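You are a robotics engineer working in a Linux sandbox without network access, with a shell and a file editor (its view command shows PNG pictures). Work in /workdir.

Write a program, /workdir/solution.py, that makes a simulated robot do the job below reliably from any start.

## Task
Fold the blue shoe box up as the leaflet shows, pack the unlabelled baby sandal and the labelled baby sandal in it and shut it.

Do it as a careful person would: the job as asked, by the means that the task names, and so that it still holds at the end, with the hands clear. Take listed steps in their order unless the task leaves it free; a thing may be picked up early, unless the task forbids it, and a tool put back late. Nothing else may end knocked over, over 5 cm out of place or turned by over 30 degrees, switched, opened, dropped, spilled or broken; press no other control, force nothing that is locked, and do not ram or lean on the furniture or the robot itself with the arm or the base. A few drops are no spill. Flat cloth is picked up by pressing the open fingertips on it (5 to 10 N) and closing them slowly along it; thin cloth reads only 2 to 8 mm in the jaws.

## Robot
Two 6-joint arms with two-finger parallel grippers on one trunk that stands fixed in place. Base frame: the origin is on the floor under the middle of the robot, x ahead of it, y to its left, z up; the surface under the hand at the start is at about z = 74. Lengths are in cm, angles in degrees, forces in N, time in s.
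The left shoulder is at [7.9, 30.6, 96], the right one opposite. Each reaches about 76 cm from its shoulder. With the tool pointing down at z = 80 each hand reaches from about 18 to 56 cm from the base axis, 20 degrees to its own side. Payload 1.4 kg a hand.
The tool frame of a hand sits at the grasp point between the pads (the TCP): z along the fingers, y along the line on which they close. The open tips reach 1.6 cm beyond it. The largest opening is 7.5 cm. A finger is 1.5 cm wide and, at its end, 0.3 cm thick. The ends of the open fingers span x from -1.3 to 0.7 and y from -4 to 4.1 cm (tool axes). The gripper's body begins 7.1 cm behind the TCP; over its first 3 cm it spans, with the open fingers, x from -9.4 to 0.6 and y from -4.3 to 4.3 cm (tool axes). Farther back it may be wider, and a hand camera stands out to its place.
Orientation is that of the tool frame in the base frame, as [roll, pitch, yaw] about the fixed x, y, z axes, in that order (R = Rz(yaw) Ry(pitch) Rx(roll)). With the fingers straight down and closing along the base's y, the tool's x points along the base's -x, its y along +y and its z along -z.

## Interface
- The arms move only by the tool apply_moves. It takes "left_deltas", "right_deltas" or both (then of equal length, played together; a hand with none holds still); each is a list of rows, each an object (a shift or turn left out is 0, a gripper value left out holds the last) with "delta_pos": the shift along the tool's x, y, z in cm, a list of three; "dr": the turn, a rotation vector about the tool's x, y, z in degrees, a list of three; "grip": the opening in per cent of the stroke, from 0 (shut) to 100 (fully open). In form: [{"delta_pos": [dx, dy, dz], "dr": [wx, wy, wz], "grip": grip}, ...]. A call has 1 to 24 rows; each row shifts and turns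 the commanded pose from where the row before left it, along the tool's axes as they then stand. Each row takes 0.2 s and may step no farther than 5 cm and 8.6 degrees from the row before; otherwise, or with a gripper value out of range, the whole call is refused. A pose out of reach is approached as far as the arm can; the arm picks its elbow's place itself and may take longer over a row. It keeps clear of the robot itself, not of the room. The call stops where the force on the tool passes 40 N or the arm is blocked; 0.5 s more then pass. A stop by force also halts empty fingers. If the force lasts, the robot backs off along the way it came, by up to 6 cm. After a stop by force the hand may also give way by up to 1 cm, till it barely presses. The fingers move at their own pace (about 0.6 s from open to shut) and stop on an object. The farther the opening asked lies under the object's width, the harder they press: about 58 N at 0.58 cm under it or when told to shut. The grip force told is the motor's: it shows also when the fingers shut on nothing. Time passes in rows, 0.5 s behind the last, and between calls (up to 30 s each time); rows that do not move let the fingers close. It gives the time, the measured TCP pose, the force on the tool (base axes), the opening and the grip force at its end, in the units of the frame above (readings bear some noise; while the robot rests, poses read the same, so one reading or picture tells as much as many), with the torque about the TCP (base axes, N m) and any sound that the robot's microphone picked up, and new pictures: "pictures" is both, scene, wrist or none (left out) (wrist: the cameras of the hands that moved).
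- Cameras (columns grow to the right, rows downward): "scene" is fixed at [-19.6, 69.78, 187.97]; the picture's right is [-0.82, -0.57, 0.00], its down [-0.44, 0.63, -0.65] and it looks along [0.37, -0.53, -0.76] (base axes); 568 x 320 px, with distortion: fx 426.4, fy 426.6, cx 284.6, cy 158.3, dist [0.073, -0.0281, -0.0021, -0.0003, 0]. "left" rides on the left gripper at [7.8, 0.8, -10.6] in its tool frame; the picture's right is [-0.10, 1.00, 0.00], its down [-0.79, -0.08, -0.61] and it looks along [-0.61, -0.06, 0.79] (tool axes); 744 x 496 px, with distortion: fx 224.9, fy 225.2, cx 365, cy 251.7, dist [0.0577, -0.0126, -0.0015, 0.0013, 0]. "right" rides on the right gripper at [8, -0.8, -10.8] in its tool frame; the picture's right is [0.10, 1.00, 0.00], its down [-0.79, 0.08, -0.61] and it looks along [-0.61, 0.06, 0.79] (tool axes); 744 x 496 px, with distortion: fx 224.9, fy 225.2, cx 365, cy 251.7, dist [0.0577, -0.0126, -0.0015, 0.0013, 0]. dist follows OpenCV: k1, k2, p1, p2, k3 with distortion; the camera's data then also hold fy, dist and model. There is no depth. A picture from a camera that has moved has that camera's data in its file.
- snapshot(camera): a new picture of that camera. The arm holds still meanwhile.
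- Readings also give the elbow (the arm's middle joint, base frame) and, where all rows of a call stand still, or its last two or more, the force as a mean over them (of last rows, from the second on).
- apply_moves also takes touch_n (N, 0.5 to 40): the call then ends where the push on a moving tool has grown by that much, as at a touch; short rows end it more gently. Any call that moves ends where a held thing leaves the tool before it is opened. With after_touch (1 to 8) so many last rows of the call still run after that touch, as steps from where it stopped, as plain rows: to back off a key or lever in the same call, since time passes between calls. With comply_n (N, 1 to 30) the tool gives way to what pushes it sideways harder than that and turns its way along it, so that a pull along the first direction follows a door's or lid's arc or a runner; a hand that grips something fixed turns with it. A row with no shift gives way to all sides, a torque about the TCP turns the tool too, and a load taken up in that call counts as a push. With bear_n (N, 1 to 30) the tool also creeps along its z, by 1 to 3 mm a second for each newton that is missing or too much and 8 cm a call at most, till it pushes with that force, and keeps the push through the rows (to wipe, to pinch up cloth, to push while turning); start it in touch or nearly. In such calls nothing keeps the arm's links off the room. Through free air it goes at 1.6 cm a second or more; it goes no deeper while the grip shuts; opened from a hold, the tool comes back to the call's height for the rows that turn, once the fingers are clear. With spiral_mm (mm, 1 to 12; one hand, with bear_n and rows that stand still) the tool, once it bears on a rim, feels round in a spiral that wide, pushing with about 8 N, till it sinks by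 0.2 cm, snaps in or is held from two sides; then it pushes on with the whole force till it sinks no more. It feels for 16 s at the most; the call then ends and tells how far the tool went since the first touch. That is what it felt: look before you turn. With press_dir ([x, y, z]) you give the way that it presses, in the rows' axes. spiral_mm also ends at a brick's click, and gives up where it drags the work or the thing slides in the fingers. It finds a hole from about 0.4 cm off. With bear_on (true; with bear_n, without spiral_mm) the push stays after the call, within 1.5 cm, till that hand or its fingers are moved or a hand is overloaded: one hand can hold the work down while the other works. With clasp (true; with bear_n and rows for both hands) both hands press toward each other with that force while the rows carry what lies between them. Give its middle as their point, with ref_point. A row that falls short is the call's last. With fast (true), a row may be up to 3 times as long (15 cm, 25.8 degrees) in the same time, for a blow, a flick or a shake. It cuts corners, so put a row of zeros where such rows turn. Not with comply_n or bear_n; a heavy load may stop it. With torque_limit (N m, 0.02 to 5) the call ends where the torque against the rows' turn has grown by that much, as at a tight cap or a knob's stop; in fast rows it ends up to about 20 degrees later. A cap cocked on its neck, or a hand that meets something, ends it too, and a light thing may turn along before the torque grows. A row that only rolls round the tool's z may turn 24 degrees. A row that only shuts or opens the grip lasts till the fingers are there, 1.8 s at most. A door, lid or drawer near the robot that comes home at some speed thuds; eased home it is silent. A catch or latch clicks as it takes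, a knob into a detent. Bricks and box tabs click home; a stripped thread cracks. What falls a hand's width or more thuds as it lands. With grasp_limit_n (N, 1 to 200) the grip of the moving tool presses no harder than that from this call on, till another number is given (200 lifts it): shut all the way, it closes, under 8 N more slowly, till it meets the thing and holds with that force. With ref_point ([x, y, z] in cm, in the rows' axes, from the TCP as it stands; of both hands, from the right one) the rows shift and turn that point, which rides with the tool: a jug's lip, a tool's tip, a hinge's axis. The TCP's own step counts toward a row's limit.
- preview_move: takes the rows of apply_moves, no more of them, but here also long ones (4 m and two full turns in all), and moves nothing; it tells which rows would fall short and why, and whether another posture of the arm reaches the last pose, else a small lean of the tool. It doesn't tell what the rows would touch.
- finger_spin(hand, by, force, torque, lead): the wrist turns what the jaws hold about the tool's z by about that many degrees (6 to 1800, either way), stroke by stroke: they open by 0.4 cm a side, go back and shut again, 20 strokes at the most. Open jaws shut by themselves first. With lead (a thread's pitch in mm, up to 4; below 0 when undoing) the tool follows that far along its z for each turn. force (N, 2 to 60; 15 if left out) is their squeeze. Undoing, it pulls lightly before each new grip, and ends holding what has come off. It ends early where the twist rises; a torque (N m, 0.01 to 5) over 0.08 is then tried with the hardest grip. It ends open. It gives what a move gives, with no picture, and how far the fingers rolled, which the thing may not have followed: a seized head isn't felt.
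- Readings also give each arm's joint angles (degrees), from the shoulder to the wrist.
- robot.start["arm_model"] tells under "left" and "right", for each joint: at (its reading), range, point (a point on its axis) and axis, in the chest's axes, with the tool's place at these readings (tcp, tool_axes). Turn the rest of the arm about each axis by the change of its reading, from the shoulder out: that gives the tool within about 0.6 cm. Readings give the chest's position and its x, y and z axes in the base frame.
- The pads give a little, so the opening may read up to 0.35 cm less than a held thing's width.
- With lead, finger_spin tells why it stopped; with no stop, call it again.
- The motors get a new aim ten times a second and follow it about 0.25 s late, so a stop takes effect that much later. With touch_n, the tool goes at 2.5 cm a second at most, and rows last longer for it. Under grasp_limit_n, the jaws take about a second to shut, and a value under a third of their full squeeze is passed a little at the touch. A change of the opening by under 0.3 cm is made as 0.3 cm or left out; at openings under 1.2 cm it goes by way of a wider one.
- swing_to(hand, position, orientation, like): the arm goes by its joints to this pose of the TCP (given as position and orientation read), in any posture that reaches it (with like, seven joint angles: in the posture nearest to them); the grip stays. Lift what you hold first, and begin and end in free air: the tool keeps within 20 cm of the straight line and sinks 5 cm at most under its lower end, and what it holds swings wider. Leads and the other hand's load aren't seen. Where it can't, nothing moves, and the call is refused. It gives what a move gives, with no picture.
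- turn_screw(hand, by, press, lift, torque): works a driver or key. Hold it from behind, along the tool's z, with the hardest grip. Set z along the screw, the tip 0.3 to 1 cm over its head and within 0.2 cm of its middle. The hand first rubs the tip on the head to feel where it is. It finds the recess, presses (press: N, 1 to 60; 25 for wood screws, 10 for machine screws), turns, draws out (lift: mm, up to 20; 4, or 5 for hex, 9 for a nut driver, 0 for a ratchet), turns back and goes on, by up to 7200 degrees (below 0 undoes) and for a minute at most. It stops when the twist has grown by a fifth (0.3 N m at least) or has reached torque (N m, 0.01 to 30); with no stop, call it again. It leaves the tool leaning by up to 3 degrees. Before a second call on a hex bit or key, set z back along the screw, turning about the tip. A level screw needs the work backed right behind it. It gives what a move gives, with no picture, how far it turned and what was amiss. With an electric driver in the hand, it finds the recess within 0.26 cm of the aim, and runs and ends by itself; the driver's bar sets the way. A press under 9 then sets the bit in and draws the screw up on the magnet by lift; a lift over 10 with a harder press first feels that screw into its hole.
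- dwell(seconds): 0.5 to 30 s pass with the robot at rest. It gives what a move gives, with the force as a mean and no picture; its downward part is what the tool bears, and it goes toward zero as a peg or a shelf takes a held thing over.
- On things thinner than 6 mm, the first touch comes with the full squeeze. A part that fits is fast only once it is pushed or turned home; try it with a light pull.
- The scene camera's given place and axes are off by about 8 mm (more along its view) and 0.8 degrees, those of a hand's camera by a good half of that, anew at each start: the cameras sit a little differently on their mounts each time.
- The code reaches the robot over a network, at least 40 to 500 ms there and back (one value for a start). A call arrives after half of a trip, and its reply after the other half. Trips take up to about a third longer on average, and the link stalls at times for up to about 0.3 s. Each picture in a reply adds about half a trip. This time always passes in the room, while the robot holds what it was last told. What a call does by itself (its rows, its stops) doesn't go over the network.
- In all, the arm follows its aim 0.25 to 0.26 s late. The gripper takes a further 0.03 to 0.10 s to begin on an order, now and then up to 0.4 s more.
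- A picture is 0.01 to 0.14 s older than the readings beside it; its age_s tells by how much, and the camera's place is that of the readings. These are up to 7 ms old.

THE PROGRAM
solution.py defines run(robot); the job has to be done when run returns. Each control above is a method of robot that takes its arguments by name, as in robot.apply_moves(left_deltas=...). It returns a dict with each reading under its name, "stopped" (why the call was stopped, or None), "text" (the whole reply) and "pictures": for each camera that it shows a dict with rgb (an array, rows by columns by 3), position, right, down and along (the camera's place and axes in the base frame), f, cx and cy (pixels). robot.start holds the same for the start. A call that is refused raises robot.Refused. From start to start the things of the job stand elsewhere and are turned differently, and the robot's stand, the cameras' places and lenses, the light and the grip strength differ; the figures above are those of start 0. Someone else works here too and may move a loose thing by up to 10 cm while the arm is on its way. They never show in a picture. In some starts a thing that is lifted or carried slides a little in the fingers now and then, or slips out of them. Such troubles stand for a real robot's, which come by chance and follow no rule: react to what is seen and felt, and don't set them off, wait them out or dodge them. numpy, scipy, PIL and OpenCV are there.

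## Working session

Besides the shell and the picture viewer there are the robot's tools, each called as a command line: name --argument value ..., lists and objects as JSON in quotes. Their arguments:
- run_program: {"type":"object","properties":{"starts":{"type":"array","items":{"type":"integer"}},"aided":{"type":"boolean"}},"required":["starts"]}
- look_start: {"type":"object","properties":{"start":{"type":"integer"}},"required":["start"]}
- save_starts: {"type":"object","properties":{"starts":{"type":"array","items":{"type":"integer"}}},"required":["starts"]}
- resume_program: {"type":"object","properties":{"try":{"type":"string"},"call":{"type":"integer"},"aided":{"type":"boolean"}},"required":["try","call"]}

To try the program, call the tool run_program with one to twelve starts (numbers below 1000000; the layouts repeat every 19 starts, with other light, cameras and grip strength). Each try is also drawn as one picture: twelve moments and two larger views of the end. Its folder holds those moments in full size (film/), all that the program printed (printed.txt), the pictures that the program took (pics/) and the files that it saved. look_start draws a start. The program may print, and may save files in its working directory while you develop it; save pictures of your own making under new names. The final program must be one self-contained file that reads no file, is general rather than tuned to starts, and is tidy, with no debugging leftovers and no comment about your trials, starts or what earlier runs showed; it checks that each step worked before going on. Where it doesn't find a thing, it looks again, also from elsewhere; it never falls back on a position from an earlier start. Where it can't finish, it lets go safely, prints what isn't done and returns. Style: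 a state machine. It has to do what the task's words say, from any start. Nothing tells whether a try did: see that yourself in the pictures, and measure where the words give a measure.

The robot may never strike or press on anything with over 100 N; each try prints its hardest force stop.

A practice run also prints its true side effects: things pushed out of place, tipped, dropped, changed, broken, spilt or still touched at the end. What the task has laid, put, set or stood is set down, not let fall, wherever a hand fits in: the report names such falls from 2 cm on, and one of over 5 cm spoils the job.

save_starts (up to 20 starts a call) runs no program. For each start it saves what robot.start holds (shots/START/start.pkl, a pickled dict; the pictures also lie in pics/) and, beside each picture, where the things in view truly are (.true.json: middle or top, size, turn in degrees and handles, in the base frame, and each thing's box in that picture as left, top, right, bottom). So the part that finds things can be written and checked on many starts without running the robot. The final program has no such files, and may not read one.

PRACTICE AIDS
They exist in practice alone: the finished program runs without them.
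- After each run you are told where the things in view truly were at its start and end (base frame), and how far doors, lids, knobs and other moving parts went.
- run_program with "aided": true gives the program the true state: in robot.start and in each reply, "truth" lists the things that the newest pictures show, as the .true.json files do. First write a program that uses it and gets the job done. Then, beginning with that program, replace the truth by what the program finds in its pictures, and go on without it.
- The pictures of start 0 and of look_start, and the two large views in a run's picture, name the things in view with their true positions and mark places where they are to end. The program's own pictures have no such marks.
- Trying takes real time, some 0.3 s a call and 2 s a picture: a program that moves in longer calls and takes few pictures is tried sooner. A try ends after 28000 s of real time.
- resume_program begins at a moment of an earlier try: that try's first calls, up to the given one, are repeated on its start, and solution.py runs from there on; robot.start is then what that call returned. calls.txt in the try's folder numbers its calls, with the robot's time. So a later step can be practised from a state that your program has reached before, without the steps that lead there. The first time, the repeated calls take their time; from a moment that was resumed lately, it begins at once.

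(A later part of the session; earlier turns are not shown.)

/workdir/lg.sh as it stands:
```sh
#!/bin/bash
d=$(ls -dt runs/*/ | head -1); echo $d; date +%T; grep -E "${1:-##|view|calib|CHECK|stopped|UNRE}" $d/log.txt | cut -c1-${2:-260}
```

View /workdir/v/a.png

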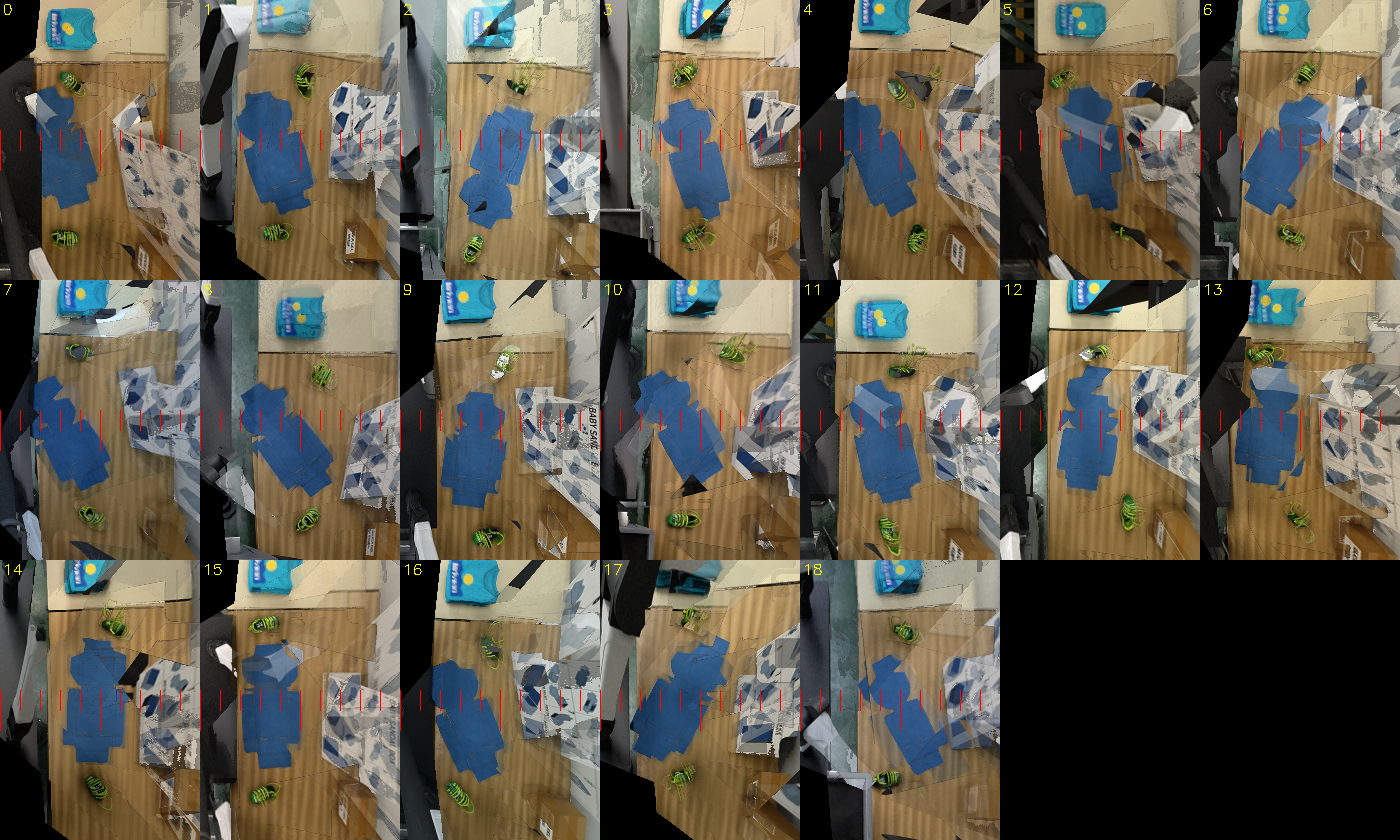

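resume_program --try "008_start15" --call 21 --aided true

```text
start 15: the program ran to its end; ended at 141 s after 36 calls; force stops 0; side effects: bx box is still touched; picture: runs/010_start15/film.png
truly, at the start (base frame, cm): blue shoe box middle [36.0, -11.9, 74.1], turned 2.0 degrees; unlabelled baby sandal middle [31.0, 37.4, 76.6], turned -78.0 degrees; blue shoe box inside top [36.0, -11.7, 74.2], turned 2.0 degrees; labelled baby sandal middle [30.4, -47.1, 76.6], turned 114.0 degrees; folded child t-shirt middle [35.1, 60.8, 79.1], turned -90.0 degrees; blue shoe box lid flap middle [34.5, 23.9, 74.1], turned to 0.0 degrees (shut 90.0, open 0.0); folded child t-shirt middle [35.3, 61.5, 77.1], turned -89.0 degrees; folded child t-shirt middle [34.1, 60.9, 75.0], turned -91.0 degrees; tape dispenser middle [-7.0, -73.0, 99.6], turned -160.0 degrees; blue shoe box lid middle [35.0, 12.5, 74.1], turned to -0.0 degrees (shut 90.0, open 0.0); blue shoe box left lid wing middle [24.1, 12.4, 74.1], turned to -0.0 degrees (shut 90.0, open 0.0); blue shoe box inner wall middle [36.8, -31.4, 74.1], turned to -0.0 degrees (shut 90.0, open 0.0); blue shoe box left front ear middle [24.5, -24.1, 74.1], turned to -0.0 degrees (shut 90.0, open 0.0); blue shoe box wall top middle [36.6, -27.9, 74.1], turned to -0.0 degrees (shut 90.0, open 0.0); blue shoe box right lid wing middle [45.8, 13.3, 74.1], turned to 0.0 degrees (shut 90.0, open 0.0); blue shoe box front wall middle [36.5, -24.3, 74.1], turned to -0.0 degrees (shut 90.0, open 0.0)
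truly, at the end (base frame, cm): blue shoe box middle [36.6, -12.4, 74.1], turned 2.0 degrees; unlabelled baby sandal middle [31.0, 37.4, 76.6], turned -78.0 degrees; blue shoe box inside top [36.5, -12.3, 74.2], turned 2.0 degrees; labelled baby sandal middle [30.4, -47.1, 76.6], turned 114.0 degrees; blue shoe box back wall middle [36.1, 0.0, 74.1], turned to 0.0 degrees (shut 90.0, open 0.0); blue shoe box right side middle [48.5, -12.0, 74.1], turned to 0.0 degrees (shut 90.0, open 0.0); blue shoe box right front ear middle [48.9, -23.7, 74.1], turned to 0.0 degrees (shut 90.0, open 0.0); blue shoe box right back ear middle [48.0, -0.3, 74.1], turned to 0.1 degrees (shut 90.0, open 0.0); blue shoe box left side middle [24.6, -12.9, 74.1], turned to 0.1 degrees (shut 90.0, open 0.0); blue shoe box front wall middle [37.0, -24.8, 74.1], turned to 0.0 degrees (shut 90.0, open 0.0); blue shoe box left back ear middle [24.2, -1.2, 74.1], turned to 0.1 degrees (shut 90.0, open 0.0); blue shoe box wall top middle [37.2, -28.4, 74.1], turned to -0.0 degrees (shut 90.0, open 0.0); blue shoe box inner wall middle [37.3, -32.0, 74.1], turned to -0.0 degrees (shut 90.0, open 0.0); blue shoe box lid middle [35.6, 11.9, 74.1], turned to -0.0 degrees (shut 90.0, open 0.0); blue shoe box left front ear middle [25.1, -24.6, 74.1], turned to -0.0 degrees (shut 90.0, open 0.0); blue shoe box right lid wing middle [46.4, 12.7, 74.1], turned to 0.0 degrees (shut 90.0, open 0.0)
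truly, parts that move: blue shoe box lid flap turns from 90 (shut) to 0 (open) degrees: 0 at the start, 0 to 0 on the way, 0 at the end; blue shoe box lid turns from 90 (shut) to 0 (open) degrees: -0 at the start, -0 to -0 on the way, -0 at the end; blue shoe box left lid wing turns from 90 (shut) to 0 (open) degrees: -0 at the start, -0 to -0 on the way, 0 at the end; blue shoe box inner wall turns from 90 (shut) to 0 (open) degrees: -0 at the start, -0 to -0 on the way, -0 at the end; blue shoe box left front ear turns from 90 (shut) to 0 (open) degrees: -0 at the start, -0 to -0 on the way, -0 at the end; blue shoe box wall top turns from 90 (shut) to 0 (open) degrees: -0 at the start, -0 to -0 on the way, -0 at the end; blue shoe box right lid wing turns from 90 (shut) to 0 (open) degrees: 0 at the start, 0 to 0 on the way, 0 at the end; blue shoe box front wall turns from 90 (shut) to 0 (open) degrees: -0 at the start, -0 to -0 on the way, 0 at the end
```

```bash
cd /workdir; ./lg.sh '##|stopped' 200; python3 mont.py - 2 0.8 - right
```

```text
runs/010_start15/
21:20:09
   ## press tip [1.51 4.33 0.2 ] aim [ 1.   5.  -2.8] F [-3.21, 3.73, 11.65] ([36.4, -12.3, 74.1], 2.0) {}
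   ## down tip [16.35 -5.98  0.12] aim [16.3 -6.  -0.5] F None ([36.4, -12.3, 74.1], 2.0) {}
   ## in tip [15.06 -5.92  0.12] aim [13.5 -6.  -0.3] F None ([36.4, -12.3, 74.1], 2.0) {}
   ## arc 10 tip [13.83 -6.22  0.76] aim [13.92 -6.    0.94] F [-2.5, -1.04, -0.43] ([36.4, -12.3, 74.1], 2.0) {}
   ## arc 20 tip [13.76 -6.19  1.49] aim [13.67 -6.    1.85] F [2.95, 0.56, -0.89] ([36.4, -12.3, 74.1], 2.0) {}
   ## arc 30 tip [13.4  -6.18  2.33] aim [13.28 -6.    2.7 ] F [2.69, 0.45, -0.98] ([36.4, -12.3, 74.1], 2.0) {}
   ## arc 40 tip [12.9  -6.16  3.15] aim [12.74 -6.    3.47] F [4.27, 0.87, -0.84] ([36.4, -12.3, 74.1], 2.0) {}
   ## arc 50 tip [12.12 -6.14  3.86] aim [12.07 -6.    4.14] F [2.85, 0.48, -0.72] ([36.4, -12.3, 74.1], 2.0) {}
   ## arc 60 tip [11.21 -6.13  4.37] aim [11.3  -6.    4.68] F [5.0, 1.04, -0.54] ([36.4, -12.3, 74.1], 2.0) {}
   ## back 30 tip [13.28 -5.87  3.02] aim [13.28 -6.    2.7 ] F [-3.59, -0.88, 0.42] ([36.4, -12.3, 74.1], 2.0) {}
   ## back 10 tip [13.7  -6.01  1.17] aim [13.92 -6.    0.94] F [-4.66, -1.0, 0.53] ([36.4, -12.3, 74.1], 2.0) {}
   ## arc 30 tip [13.41 -5.98  2.38] aim [13.28 -6.    2.7 ] F [3.63, 0.96, -0.8] ([36.5, -12.3, 74.1], 2.0) {}
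   ## arc 50 tip [12.05 -6.15  3.88] aim [12.07 -6.    4.14] F [4.19, 1.06, -0.54] ([36.5, -12.3, 74.1], 2.0) {}
   ## arc 70 tip [10.35 -6.16  4.93] aim [10.45 -6.    5.07] F [3.15, 0.57, -0.01] ([36.5, -12.3, 74.1], 2.0) {}
   ## arc 90 tip [ 8.47 -6.1   5.23] aim [ 8.6 -6.   5.4] F [4.36, 1.13, -0.86] ([36.5, -12.3, 74.1], 2.0) {}
   ## arc 100 tip [ 7.55 -6.14  5.18] aim [ 7.66 -6.    5.32] F [3.91, 0.82, -0.57] ([36.5, -12.4, 74.1], 2.0) {}
   ## back 90 tip [ 8.74 -5.91  5.64] aim [ 8.6 -6.   5.4] F [-3.64, -0.88, -0.02] ([36.5, -12.4, 74.1], 2.0) {}
   ## back 75 tip [10.12 -5.9   5.44] aim [10.   -6.    5.22] F [-4.96, -0.9, -0.19] ([36.5, -12.4, 74.1], 2.0) {}
   ## back 60 tip [11.32 -5.89  4.87] aim [11.3  -6.    4.68] F [-4.21, -0.84, 0.33] ([36.5, -12.4, 74.1], 2.0) {}
   ## back 45 tip [12.46 -5.8   4.08] aim [12.42 -6.    3.82] F [-5.3, -1.31, 0.23] ([36.5, -12.4, 74.1], 2.0) {}
   ## arc 60 tip [11.19 -6.05  4.53] aim [11.3  -6.    4.68] F [3.96, 0.9, -0.49] ([36.5, -12.4, 74.1], 2.0) {}
   ## arc 90 tip [ 8.54 -6.25  5.17] aim [ 8.6 -6.   5.4] F [4.15, 0.76, -0.45] ([36.5, -12.4, 74.1], 2.0) {}
   ## arc 110 tip [ 6.65 -6.2   4.97] aim [ 6.75 -6.    5.07] F [3.06, 0.74, -0.81] ([36.5, -12.4, 74.1], 2.0) {}
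   ## arc 130 tip [ 5.   -6.09  4.01] aim [ 5.13 -6.    4.14] F [3.41, 0.55, -0.72] ([36.5, -12.4, 74.1], 2.0) {}
   ## back 110 tip [ 6.76 -5.82  5.14] aim [ 6.75 -6.    5.07] F [-3.47, -0.74, -0.08] ([36.5, -12.4, 74.1], 2.0) {}
   ## back 90 tip [ 8.6  -5.81  5.58] aim [ 8.6 -6.   5.4] F [-3.82, -0.76, 0.18] ([36.5, -12.4, 74.1], 2.0) {}
   ## back 75 tip [ 9.96 -5.86  5.44] aim [10.   -6.    5.22] F [-4.58, -0.91, 0.0] ([36.5, -12.4, 74.1], 2.0) {}
   ## back 60 tip [11.28 -5.77  4.9 ] aim [11.3  -6.    4.68] F [-4.98, -0.81, 0.41] ([36.5, -12.4, 74.1], 2.0) {}
   ## wait tip [11.36 -5.83  4.89] aim [11.3  -6.    4.68] F [-2.0, -0.22, 0.22] ([36.5, -12.4, 74.1], 2.0) {}
```

View /workdir/v/a.png

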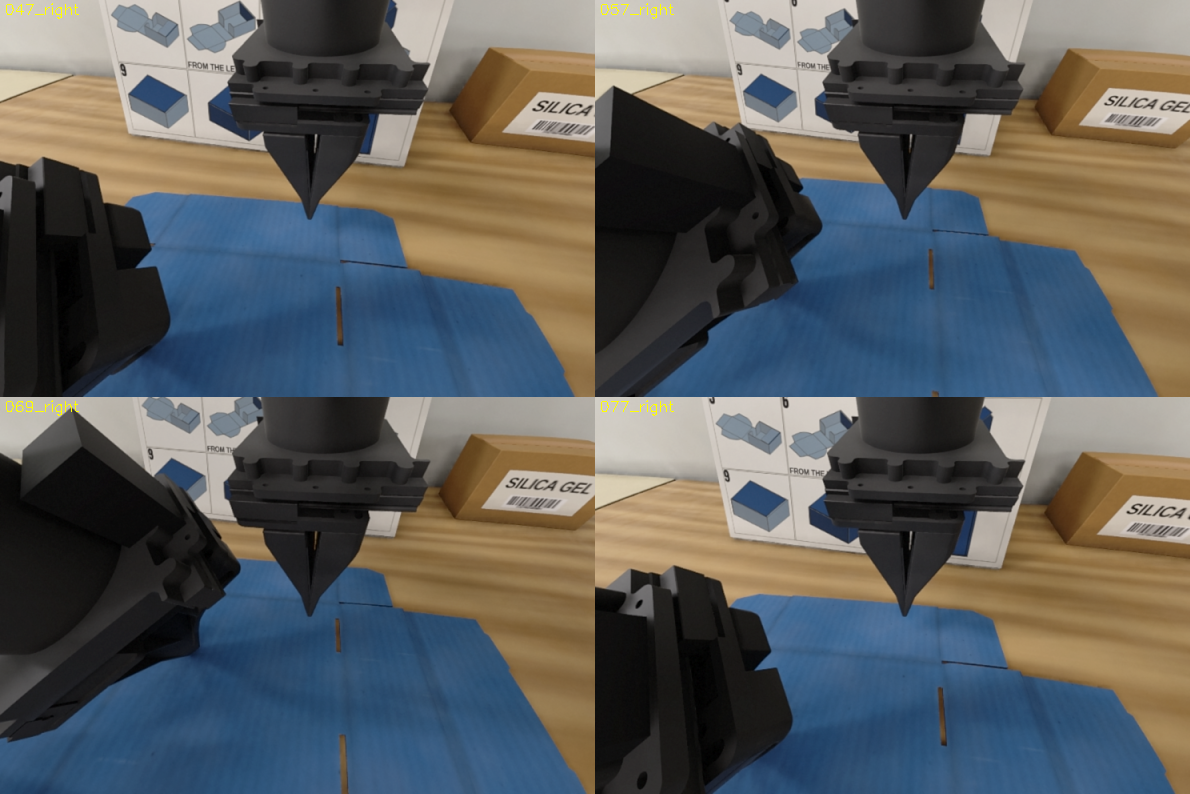

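```bash
cd /workdir; ls; ls runs; cat src/lib0.py src/cam0.py
```

```text
cal.pkl
dev.py
dry.py
kin_fit.py
lg.sh
mk.py
mont.py
pics
runs
shots
solution.py
src
start0
t.py
t2.py
tr.py
v
002_start2
003_start4
004_start4
005_start15
006_start13
006_start15
007_start15
008_start15
009_start15
010_start15
import numpy as np, cv2, pickle, time, json
from scipy.spatial.transform import Rotation as Rot
np.set_printoptions(precision=2, suppress=True, linewidth=170)
def rpy(o): return Rot.from_euler('xyz', o, degrees=True).as_matrix()
def rv(axis, deg):
    a=np.array(axis,float); return Rot.from_rotvec(a/np.linalg.norm(a)*np.radians(deg)).as_matrix()
def rx(d):
    c,s=np.cos(np.radians(d)),np.sin(np.radians(d)); return np.array([[1,0,0],[0,c,-s],[0,s,c]])
def ry(d):
    c,s=np.cos(np.radians(d)),np.sin(np.radians(d)); return np.array([[c,0,s],[0,1,0],[-s,0,c]])
def rz(d):
    c,s=np.cos(np.radians(d)),np.sin(np.radians(d)); return np.array([[c,-s,0],[s,c,0],[0,0,1]])
def V(*a): return np.array(a,float)
def unit(v): v=np.asarray(v,float); return v/np.linalg.norm(v)
DOWN=np.diag([-1.,1,-1])
SIDE={'left':1,'right':-1}
LO=V(-148,-88,2,-88,-88,-118); HI=V(148,118,175,88,88,118)
L1=26.4; L2=np.hypot(24.5,6); A2=np.degrees(np.arctan2(6,24.5)); TOOL=V(4.4,0,16.63)
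def joints(h,r):
    q=r[h+'_joint angles']; s=SIDE[h]
    return V(-s*q[0],q[1],q[3],q[4],s*(q[5]-90),s*q[6])
def fk(h,q,full=False):
    R=rz(q[0]); p0=V(6,30*SIDE[h],96)+R@V(2,0,0)
    R=R@ry(q[1]); p1=p0+R@V(0,0,L1)
    R=R@ry(q[2]-90); p2=p1+R@V(24.5,0,6)
    R=R@ry(q[3]-90); p3=p2+R@V(0,0,-7.4)
    R=R@rx(q[4])@rz(q[5])@DOWN; p=p3+R@TOOL
    return (p,R,[p0,p1,p2,p3]) if full else (p,R)
def ik(h,p,R):
    W=p-R@TOOL-V(6,30*SIDE[h],96)
    psi=np.degrees(np.arctan2(W[1],W[0])); M=rz(-psi)@R@DOWN
    phi=np.degrees(np.arcsin(np.clip(-M[1,2],-1,1))); th=np.degrees(np.arctan2(M[0,2],M[2,2])); rho=np.degrees(np.arctan2(M[1,0],M[1,1]))
    u=np.hypot(W[0],W[1])-2+7.4*np.sin(np.radians(th)); v=W[2]+7.4*np.cos(np.radians(th)); d=np.hypot(u,v)
    c=(d*d-L1*L1-L2*L2)/(2*L1*L2)
    bend=np.degrees(np.arccos(np.clip(c,-1,1)))
    q2=np.degrees(np.arctan2(u,v)-np.arctan2(L2*np.sin(np.radians(bend)),L1+L2*np.cos(np.radians(bend))))
    q4=bend+A2
    return V(psi,q2,q4,th+180-q2-q4,phi,rho)
def margin(q): return min((q-LO).min(),(HI-q).min(),q[2]-A2-12)
def ang(Ra,Rb): return np.degrees(np.arccos(np.clip((np.trace(Ra.T@Rb)-1)/2,-1,1)))
def tool(z,x):
    z=unit(z); x=unit(V(*x)-z*np.dot(z,x)); return np.column_stack([x,np.cross(z,x),z])
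class R2:
    def __init__(s, robot):
        s.r=robot; s.last=robot.start; s.log=[]
        s.cmd={h:s.meas(h) for h in SIDE}
    def meas(s,h): return np.array(s.last[h+'_position'],float), rpy(s.last[h+'_orientation'])
    def swing(s,h,p,R):
        s.last=s.r.swing_to(hand=h,position=list(map(float,p)),orientation=list(Rot.from_matrix(R).as_euler('xyz',degrees=True)))
        s.cmd[h]=(V(*p),R); s.show('swing',[h])
    def path(s,h,t,n,joint):
        p0,R0=s.cmd[h]; p1,R1=t
        if joint:
            a,b=ik(h,p0,R0),ik(h,p1,R1); return [fk(h,a+(b-a)*(i+1)/n) for i in range(n)]
        w=Rot.from_matrix(R0.T@R1).as_rotvec()
        return [(p0+(p1-p0)*(i+1)/n,R0@Rot.from_rotvec(w*(i+1)/n).as_matrix()) for i in range(n)]
    def go(s,step=3.0,astep=6.0,joint=False,**kw):
        tg={h:kw.pop(h) for h in SIDE if h in kw}
        n=1
        for h,t in tg.items():
            t=tg[h]=(np.array(t[0],float),t[1] if t[1] is not None else s.cmd[h][1])
            P=[s.cmd[h]]+s.path(h,t,10,joint)
            n=max(n,int(np.ceil(max(max(np.linalg.norm(a[0]-b[0])/step,ang(a[1],b[1])/astep) for a,b in zip(P,P[1:]))*10)))
        return s.follow({h:s.path(h,t,n,joint) for h,t in tg.items()},**kw)
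    def follow(s,paths,hold=0,grip=None,pictures=None,tag='',**kw):
        rows={}
        for h,P in paths.items():
            P=paths[h]=list(P)+[P[-1]]*hold
            m=min(margin(ik(h,*a)) for a in P)
            if m<0: print('UNREACHABLE',tag,h,m,ik(h,*P[-1])); raise RuntimeError('reach')
            Q=[s.cmd[h]]+P
            rows[h]=[{'delta_pos':list(a[1].T@(b[0]-a[0])),'dr':list(np.degrees(Rot.from_matrix(a[1].T@b[1]).as_rotvec()))} for a,b in zip(Q,Q[1:])]
            if grip is not None:
                g=grip.get(h) if isinstance(grip,dict) else grip
                if g is not None: rows[h][0]['grip']=g
            N=len(P)
        for i in range(0,N,24):
            a={h+'_deltas':r[i:i+24] for h,r in rows.items()}
            if pictures and i+24>=N: a['pictures']=pictures
            s.last=s.r.apply_moves(**a,**kw)
            if s.last['stopped']: break
        for h in paths: s.cmd[h]=paths[h][-1]
        s.show(tag,paths)
        if s.last['stopped']:
            for h in paths: s.cmd[h]=s.meas(h)
        s.last['tag']=tag; s.last['cmd']=dict(s.cmd); s.log.append(s.last)
        return s.last
    def show(s,tag,hs):
        for h in hs:
            p,R=s.meas(h)
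            print(tag,h,'t',s.last['time'],'cmd',s.cmd[h][0],'err',p-s.cmd[h][0],np.degrees(Rot.from_matrix(R@s.cmd[h][1].T).as_rotvec()),'F',s.last[h+'_contact_force'],'w',s.last[h+'_width'],'q',joints(h,s.last).round(0),s.last['stopped'] or '',[k for k in s.last if 'reach' in k or 'short' in k] or '')
    def snap(s,cam,tag=''):
        r=s.r.snapshot(camera=cam); r['tag']=tag; s.log.append(r); return r
def angles(r):
    return {t['name'].replace('blue shoe box ',''):t['now'] for t in r.get('truth',[]) if 'now' in t and 'shoe' in t['name']}
def thing(r,name):
    for t in r['truth']:
        if t['name']==name: return t
_LOG=open('log.txt','w')
def print(*a):
    _LOG.write(' '.join(str(x) for x in a)+'\n'); _LOG.flush()
def P(h,p,yaw,tilt,roll=0): return {h:(V(*p),rz(yaw)@ry(-tilt)@rz(roll)@DOWN)}
def cam_of(p):
    return dict(p=V(*p['position']),R=np.column_stack([p['right'],p['down'],p['along']]),K=np.array([[p['f'],0,p['cx']],[0,p.get('fy',p['f']),p['cy']],[0,0,1.]]),d=np.array(p.get('dist',np.zeros(5)),float))
def project(c,X):
    X=np.asarray(X,float); Y=(X-c['p'])@c['R']; z=np.maximum(Y[...,2],1e-3); x=Y[...,0]/z; y=Y[...,1]/z
    r2=np.minimum(x*x+y*y,4.5); k1,k2,p1,p2,k3=c['d']; g=1+r2*(k1+r2*(k2+r2*k3))
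    u=x*g+2*p1*x*y+p2*(r2+2*x*x); v=y*g+p1*(r2+2*y*y)+2*p2*x*y
    return np.stack([u*c['K'][0,0]+c['K'][0,2],v*c['K'][1,1]+c['K'][1,2]],-1)
def rays(c,uv):
    uv=np.asarray(uv,float).reshape(-1,1,2)
    n=cv2.undistortPointsIter(uv,c['K'],c['d'],None,None,(3,30,1e-7)).reshape(-1,2)
    return np.column_stack([n,np.ones(len(n))])@c['R'].T
def on_plane(c,uv,z):
    d=rays(c,uv); return c['p']+d*((z-c['p'][2])/d[:,2])[:,None]
def warp(img,c,O,ex,ey,w,h):
    gx,gy=np.meshgrid(np.arange(w),np.arange(h)); X=O+gx[...,None]*ex+gy[...,None]*ey
    uv=project(c,X).astype(np.float32)
    return cv2.remap(img,uv[...,0],uv[...,1],cv2.INTER_CUBIC)
```

```bash
cd /workdir; cat src/fit0.py src/cal0.py src/e2.py mk.py dry.py mont.py lg.sh
```

```text
HALF=[(0,-22.75),(3.0,-22.75),(3.05,-22.92),(6.25,-22.92),(6.3,-22.75),(8.0,-22.75),(8.35,-16.3),(8.35,-15.7),(8.6,-15.7),(8.6,-14.76),(14.35,-14.76),(15.2,-12.95),(15.2,-8.8),(15.3,-8.7),(15.3,8.7),(15.2,8.8),(15.2,12.95),(14.35,14.76),(8.6,14.76),(8.6,15.7),(8.23,15.7),(8.23,16.15),(9.4,16.45),(10.6,17.3),(11.8,18.6),(13.0,20.4),(14.2,22.7),(14.2,30.2),(8.23,32.6),(8.23,33),(7.9,33),(6.7,38.9),(0,38.9)]
def outline_points(half,step=0.6,minlen=1.2):
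    P=np.array(half,float); X=[];N=[];I=[]
    for i,(a,b) in enumerate(zip(P,P[1:])):
        L=np.linalg.norm(b-a)
        if L<minlen: continue
        t=(b-a)/L
        for s in np.linspace(0.4,L-0.4,max(int(L/step),2)):
            for m in (1,-1):
                X.append([m*(a+t*s)[0],(a+t*s)[1],0]); N.append([m*t[1],-t[0],0]); I.append(i)
    return np.array(X),np.array(N),np.array(I)
def blue_level(rgb):
    f=rgb.astype(np.float32); return f[...,2]-f[...,0], (f[...,2]-f[...,0])/(f[...,2]+f[...,0]+12)
def sample(img,uv):
    uv=uv.astype(np.float32); return cv2.remap(img,uv[...,0],uv[...,1],cv2.INTER_LINEAR,borderMode=cv2.BORDER_CONSTANT,borderValue=np.nan)
def find_edges(lv,c,X,N,reach):
    lin,rat=lv
    u=project(c,X); T=np.cross(N,[0,0,1.]); t=project(c,X+0.05*T)-u; o=project(c,X+0.05*N)-u
    n=np.column_stack([t[:,1],-t[:,0]]); n/=np.linalg.norm(n,axis=1,keepdims=True)+1e-9; n*=np.sign((n*o).sum(1))[:,None]
    s=np.arange(-reach-4,reach+4.01,0.5); pts=u[:,None]+s[None,:,None]*n[:,None]
    a=sample(lin,pts); b=sample(rat,pts); k=6
    ok=(b[:,:-2*k]>0.25)&(b[:,2*k:]<-0.15)
    g=np.where(ok,a[:,k-2:-k-2]-a[:,k+2:-k+2],0); g=np.nan_to_num(g)*np.exp(-0.5*(s[k:-k]/(reach*0.8))**2)
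    j=g.argmax(1); r=np.arange(len(j)); good=(g[r,j]>8)&(((X-c['p'])@c['R'])[:,2]>3)
    w=a[r[:,None],j[:,None]+np.arange(2*k+1)]
    frac=np.clip((w-w[:,-1:])/(w[:,:1]-w[:,-1:]+1e-6),0,1)
    pos=s[j]+0.5*(frac.sum(1)-0.5)
    good&=np.isfinite(pos)
    return u+n*np.nan_to_num(pos)[:,None],n,good
def moved(c,d,about=None):
    Q=Rot.from_rotvec(np.radians(d[3:6])).as_matrix(); about=c['p'] if about is None else about
    return dict(c,p=about+Q@(c['p']-about)+d[:3],R=Q@c['R'])
def fit_cam(rgb,c,X,N,reaches=(40,30,20,14,8,5,3,3),prior=V(3,3,3,8,8,8)):
    lv=blue_level(rgb); c0=c; d=np.zeros(6)
    for reach in reaches:
        c=moved(c0,d)
        Xs=X.copy(); Xs[:,2]-=0.1*(((c['p']-X)*N).sum(1)>0)
        e,n,g=find_edges(lv,c,Xs,N,reach)
        def res(d): return ((project(moved(c0,d),Xs[g])-e[g])*n[g]).sum(1)
        for it in range(4):
            r=res(d); J=np.column_stack([(res(d+1e-3*v)-r)/1e-3 for v in np.eye(6)])
            sc=max(reach/5,0.6); w=1/(1+(r/sc)**2)/sc**2
            H=J.T@(J*w[:,None])+np.diag(1/prior**2)
            d=d-np.linalg.solve(H,J.T@(w*r)+d/prior**2)
    r=res(d)
    return moved(c0,d),dict(n=int(g.sum()),rms=np.sqrt(np.mean(np.minimum(r**2,4))),d=d,sd=np.sqrt(np.diag(np.linalg.inv(H))),e=e,g=g,H=H)
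def find_tip(bright,guess):
    x0,y0=int(guess[0])-24,int(guess[1])-24
    w=cv2.resize(cv2.GaussianBlur(bright[y0:y0+48,x0:x0+48].astype(np.float32),(0,0),0.6),None,fx=4,fy=4,interpolation=cv2.INTER_CUBIC)
    dark=np.percentile(w[-24:],12); back=cv2.dilate(cv2.medianBlur(np.clip(w,0,255).astype(np.uint8),9),np.ones((25,25))).astype(float)
    mask=(w<dark+np.maximum(0.5*(back-dark),14)).astype(np.uint8)
    n,lab,st,_=cv2.connectedComponentsWithStats(mask)
    ks=[k for k in range(1,n) if st[k,1]+st[k,3]==192 and st[k,4]>500]
    if not ks: return None
    k=max(ks,key=lambda k:st[k,4]); top=st[k,1]
    if not 8<top<160: return None
    ys,xs=np.nonzero(lab[top+4:top+24]==k)
    if not 200<len(xs)<900: return None
    return V(x0+(xs.mean()+.5)/4-.5,y0+top/4-.5)
from scipy.optimize import least_squares
CARD=0.17
APEX=V(0.7,0.15,1.45)
def rotvec(d): return Rot.from_rotvec(np.radians(d)).as_matrix()
def turn_of(R): return np.degrees(Rot.from_matrix(R).as_rotvec())
def read_q(h,r): return ik(h,V(*r[h+'_position']),rpy(r[h+'_orientation']))
class Calib:
    def __init__(s,start):
        s.lens={}; s.x={h:np.zeros(12) for h in SIDE}; s.views=[]; s.places=[]; s.tips={h:None for h in SIDE}; s.bright={h:None for h in SIDE}; s.table=74.0
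        for h in SIDE:
            c=cam_of(start['pictures'][h]); p,R=V(*start[h+'_position']),rpy(start[h+'_orientation'])
            s.lens[h]=dict(c,p=R.T@(c['p']-p),R=R.T@c['R'])
    def mount(s,h,x):
        c=s.lens[h]; return dict(c,p=c['p']+x[6:9],R=rotvec(x[9:12])@c['R'])
    def camera(s,h,q,x=None):
        x=s.x[h] if x is None else x
        p,R=fk(h,q+x[:6]); c=s.mount(h,x); return dict(c,p=p+R@c['p'],R=R@c['R'])
    def add(s,h,r):
        rgb=r['pictures'][h]['rgb']; q=read_q(h,r); pl=s.places[-1]; R=rz(pl[2]); O=V(pl[0],pl[1],s.table+CARD)
        c=s.camera(h,q); X,N,_=outline_points(HALF)
        c2,inf=fit_cam(rgb,dict(c,p=R.T@(c['p']-O),R=R.T@c['R']),X,N)
        if r[h+'_width']>7.4: s.bright[h]=rgb.max(2) if s.bright[h] is None else np.maximum(s.bright[h],rgb.max(2))
        ok=inf['n']>70 and inf['rms']<0.9
        print('view',h,inf['n'],round(inf['rms'],2),inf['d'])
        if ok:
            W=np.linalg.inv(np.linalg.cholesky(4*np.linalg.inv(inf['H'])+np.diag(V(.15,.15,.12,.25,.25,.17)**2)))
            s.views.append((h,q,len(s.places)-1,c2['p'],c2['R'],W))
        return ok
    def apexes(s): return np.array([APEX*V(1,k,1)+V(0,k*3.75,0) for k in (1,-1)])
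    def solve(s):
        for h in SIDE:
            if s.bright[h] is not None:
                t=[find_tip(s.bright[h],u) for u in project(s.lens[h],s.apexes())]
                s.tips[h]=None if t[0] is None or t[1] is None else np.array(t)
        prior=V(1.2,3,3,3.5,2,3.5,.45,.45,.45,.45,.45,.45)
        def res(z):
            x={'left':z[:12],'right':z[12:24]}; table=z[24]; pl=z[25:].reshape(-1,3)
            o=[x['left']/prior,x['right']/prior,[(table-74)/.3],((pl-s.places)/V(10,10,30)).ravel()]
            for h in SIDE:
                if s.tips[h] is not None: o.append((project(s.mount(h,x[h]),s.apexes())-s.tips[h]).ravel()/.4)
            for h,q,k,p,R,W in s.views:
                c=s.camera(h,q,x[h]); B=rz(pl[k,2])
                o.append(W@np.concatenate([B.T@(c['p']-V(pl[k,0],pl[k,1],table+CARD))-p,turn_of(B.T@c['R']@R.T)]))
            return np.concatenate(o)
        z=least_squares(res,np.concatenate([s.x['left'],s.x['right'],[s.table],np.ravel(s.places)]),loss='soft_l1',f_scale=2,max_nfev=15)
        cost=z.cost; z=z.x
        s.x={'left':z[:12],'right':z[12:24]}; s.table=z[24]; s.places=list(z[25:].reshape(-1,3))
        print('calib',round(cost),len(s.views),'L',s.x['left'],'R',s.x['right'],round(s.table,2),s.places[-1],[s.tips[h] is not None for h in SIDE])
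TIP=V(0.4,0,1.6)
def tipL(w): return V(0.4,w/2+.1,1.6)
def tipR(w): return V(0.4,-w/2-.1,1.6)
class R3(R2):
    """targets are true poses"""
    def setup(s,cal): s.cal=cal; s.fix={h:np.zeros(3) for h in SIDE}
    def to_cmd(s,h,p,R): return fk(h,ik(h,p-s.fix[h],R)-s.cal.x[h][:6])
    def to_true(s,h,p,R):
        p,R=fk(h,ik(h,p,R)+s.cal.x[h][:6]); return p+s.fix[h],R
    def now(s,h,pt=TIP):
        p,R=s.to_true(h,*s.meas(h)); return p+R@pt
    def aim(s,h,pt=TIP):
        p,R=s.to_true(h,*s.cmd[h]); return p+R@pt
    def to(s,h,p,R=None,pt=TIP,**kw):
        R=s.to_true(h,*s.cmd[h])[1] if R is None else R
        return s.go(**{h:s.to_cmd(h,p-R@pt,R)},**kw)
    def via(s,h,pts,pt=TIP,**kw):
        return s.follow({h:[s.to_cmd(h,p-R@pt,R) for p,R in pts]},**kw)
def natural(h,p,tilt=0,lean=0,roll=0):
    psi=np.degrees(np.arctan2(p[1]-30*SIDE[h],p[0]-6)); return rz(psi)@ry(-tilt)@rx(lean)@rz(roll)@DOWN
def survey(m,cal):
    pl=cal.places[-1]; B=rz(pl[2]); O=V(pl[0],pl[1],74)
    for h in SIDE:
        for y,z,tilt,roll in ((8,19,5,0),(8,12,20,60),(0,10,10,-60),(16,10,0,10)):
            p=O+B@V(0,y,z); v=p-V(6,30*SIDE[h],0); v[2]=0; p=p+unit(v)*7
            while margin(ik(h,p-natural(h,p,tilt,0,roll)@TIP,natural(h,p,tilt,0,roll)))<7 or p[0]>54: p=p-unit(v)
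            r=m.to(h,p,natural(h,p,tilt,0,roll),joint=True,hold=2,pictures='wrist',step=4.5,astep=8,grip=100,tag='survey'); cal.add(h,r)
        m.to(h,V(30,38*SIDE[h],94),DOWN,joint=True,step=4.5,astep=8)
    cal.solve()
def checkpoint(m,name,**extra):
    pickle.dump(dict(cmd=m.cmd,cal=m.cal.__dict__|{'bright':{h:None for h in SIDE}},fix=m.fix,time=m.last['time'],**extra),open(name+'.ck','wb')); print('CHECKPOINT',name,m.last['time'])
def begin(robot):
    m=R3(robot)
    if STATE:
        import base64; d=pickle.loads(base64.b64decode(STATE)); cal=Calib.__new__(Calib); cal.__dict__.update(d['cal']); m.setup(cal); m.cmd=d['cmd']; m.fix=d['fix']; m.extra=d
    else:
        cal=Calib(robot.start); m.setup(cal)
        b=thing(robot.start,'blue shoe box'); cal.places.append(V(*b['centre'][:2],b['yaw']))
        for h in SIDE: m.swing(h,V(30,38*SIDE[h],95),DOWN)
        survey(m,cal); checkpoint(m,'survey')
    return m
def run(robot):
    m=begin(robot); pl=m.cal.places[-1]; B=rz(pl[2]); O=V(pl[0],pl[1],m.cal.table+.3)
    W=lambda *a: O+B@V(*a)
    def st(tag,h='right',pt=TIP):
        b=thing(m.last,'blue shoe box'); print('   ##',tag,'tip',B.T@(m.now(h,pt)-O),'aim',B.T@(m.aim(h,pt)-O),'F',m.last.get(h+'_mean force'),b and (b['centre'],b['yaw']),{k:v for k,v in angles(m.last).items() if abs(v)>.9})
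    m.to('left',W(0,3,3)); p=W(1,5,3); m.to('left',p,natural('left',p,25,10),grip=0);m.to('left',W(1,5,-2.8),hold=2); st('press','left')
    R=B@ry(-3)@DOWN; pt=TIP; y=-6
    m.to('right',W(16.3,y,4),R,pt=pt,joint=True,grip=0)
    m.to('right',W(16.3,y,-.5),pt=pt,hold=1,step=1.5); st('down',pt=pt)
    m.to('right',W(13.5,y,-.3),pt=pt,hold=1,step=.7); st('in',pt=pt)
    def arc(a,r): return W(8.6+r*np.cos(np.radians(a)),y,r*np.sin(np.radians(a)))
    for a in (10,20,30,40,50,60):
        m.to('right',arc(a,5.4),hold=3,step=.4); st(f'arc {a}')
    m.snap('right')
    def release(a):
        p=m.aim('right'); m.to('right',p+V(0,0,1),hold=1); m.to('right',W(14,y,9),hold=2,step=1.5); st('released')
    m.to('right',arc(30,5.4),hold=3,step=.4); st('back 30')
    m.to('right',arc(10,5.4),hold=3,step=.4); st('back 10')
    for a in (30,50,70,90,100):
        m.to('right',arc(a,5.4),hold=3,step=.6); st(f'arc {a}')
    m.snap('right')
    for a in (90,75,60,45):
        m.to('right',arc(a,5.4),hold=3,step=.6); st(f'back {a}')
    for a in (60,90,110,130):
        m.to('right',arc(a,5.4),hold=3,step=.6); st(f'arc {a}')
    m.snap('right')
    for a in (110,90,75,60):
        m.to('right',arc(a,5.4),hold=3,step=.6); st(f'back {a}')
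    m.last=robot.dwell(seconds=20); st('wait');m.snap('right')
import sys,base64,pickle,re
exp=sys.argv[1]; state='None'
if len(sys.argv)>2:
    run,name=sys.argv[2:4]; b=open(f'runs/{run}/{name}.ck','rb').read(); state=repr(base64.b64encode(b).decode()); t=pickle.loads(b)['time']
    print([l.strip() for l in open(f'runs/{run}/calls.txt') if abs(float(l.split()[1])-t)<0.06])
open('solution.py','w').write(''.join(open(f'src/{f}.py').read() for f in ('lib0','cam0','fit0','cal0'))+f'STATE={state}\n'+open(f'src/{exp}.py').read())
import sys,os,pickle,numpy as np,copy
from scipy.spatial.transform import Rotation as Rot
os.makedirs('/tmp/dry',exist_ok=True); src=open('/workdir/solution.py').read(); os.chdir('/tmp/dry')
G={}; exec(src,G); st=int(sys.argv[1]) if len(sys.argv)>1 else 15
sys.path.insert(0,'/workdir'); from tr import truth
class Mock:
    class Refused(Exception): pass
    def __init__(s):
        s.start=pickle.load(open(f'/workdir/shots/{st}/start.pkl','rb')); s.start['truth']=list(truth(st).values()); s.t=0; s.n=0
        s.P={h:(np.array(s.start[h+'_position']),G['rpy'](s.start[h+'_orientation'])) for h in ('left','right')}; s.w={'left':7.5,'right':7.5}
        if G.get('STATE'):
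            import base64; s.P=dict(pickle.loads(base64.b64decode(G['STATE']))['cmd']); s.start=s.reply()
    def reply(s):
        r=dict(s.start); s.t+=.6; s.n+=1; r['time']=round(s.t,1)
        for h,(p,R) in s.P.items():
            r[h+'_position']=list(p); r[h+'_orientation']=list(Rot.from_matrix(R).as_euler('xyz',degrees=True)); r[h+'_width']=s.w[h]
            q=G['ik'](h,p,R); k=G['SIDE'][h]; r[h+'_joint angles']=[-k*q[0],q[1],0,q[2],q[3],90+k*q[4],k*q[5]]
        return r
    def swing_to(s,hand,position,orientation): s.P[hand]=(np.array(position),G['rpy'](orientation)); return s.reply()
    def snapshot(s,camera): return s.reply()
    def dwell(s,seconds): return s.reply()
    def apply_moves(s,**k):
        for h in s.P:
            rows=k.get(h+'_deltas',[]); assert len(rows)<=24
            for r in rows:
                p,R=s.P[h]; d=np.array(r.get('delta_pos',[0,0,0.])); w=np.array(r.get('dr',[0,0,0.]))
                assert np.linalg.norm(d)<=5 and np.linalg.norm(w)<=8.6,(d,w)
                s.P[h]=(p+R@d,R@Rot.from_rotvec(np.radians(w)).as_matrix()); s.w[h]=r.get('grip',s.w[h]/.075)*.075
        s.t+=.2*max(len(k.get(h+'_deltas',[])) for h in s.P)
        return s.reply()
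import warnings; warnings.simplefilter('ignore')
m=Mock()
try: G['run'](m); print('dry ok',m.n,'calls',round(m.t),'s')
except Exception:
    import traceback; print(traceback.format_exc()[-700:]); print(open('log.txt').read()[-300:])
import cv2, numpy as np,glob,sys,os
# mont.py [run|-] cols scale crop(x0,y0,x1,y1|-) files-substrings...
run=sys.argv[1]; run=max(glob.glob('runs/*/'),key=os.path.getmtime) if run=='-' else f'runs/{run}/'
cols=int(sys.argv[2]); sc=float(sys.argv[3]); crop=None if sys.argv[4]=='-' else list(map(int,sys.argv[4].split(',')))
F=sorted(f for f in glob.glob(run+'pics/*.png') if not os.path.basename(f).startswith('000'))
sel=[]
for a in sys.argv[5:]:
    if ':' in a:
        k,i,j=a.split(':'); sel+=[f for f in F if k in os.path.basename(f)][int(i) if i else None:int(j) if j else None]
    else: sel+=[f for f in F if a in os.path.basename(f)]
ims=[]
for f in sel:
    im=cv2.imread(f)
    if 'scene' in f: im=cv2.resize(im,(744,419),interpolation=cv2.INTER_CUBIC); im=np.vstack([im,np.zeros((77,744,3),np.uint8)])
    else: im=cv2.rotate(im,cv2.ROTATE_180)
    if crop: im=im[crop[1]:crop[3],crop[0]:crop[2]]
    im=(255*(im/255.)**0.8).astype(np.uint8)
    im=cv2.resize(im,None,fx=sc,fy=sc,interpolation=cv2.INTER_AREA if sc<1 else cv2.INTER_CUBIC); cv2.putText(im,os.path.basename(f)[:-4],(4,14),0,.5,(0,255,255),1); ims.append(im)
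while len(ims)%cols: ims.append(ims[0]*0)
cv2.imwrite('v/a.png',np.vstack([np.hstack(ims[i:i+cols]) for i in range(0,len(ims),cols)]))
#!/bin/bash
d=$(ls -dt runs/*/ | head -1); echo $d; date +%T; grep -E "${1:-##|view|calib|CHECK|stopped|UNRE}" $d/log.txt | cut -c1-${2:-260}
```

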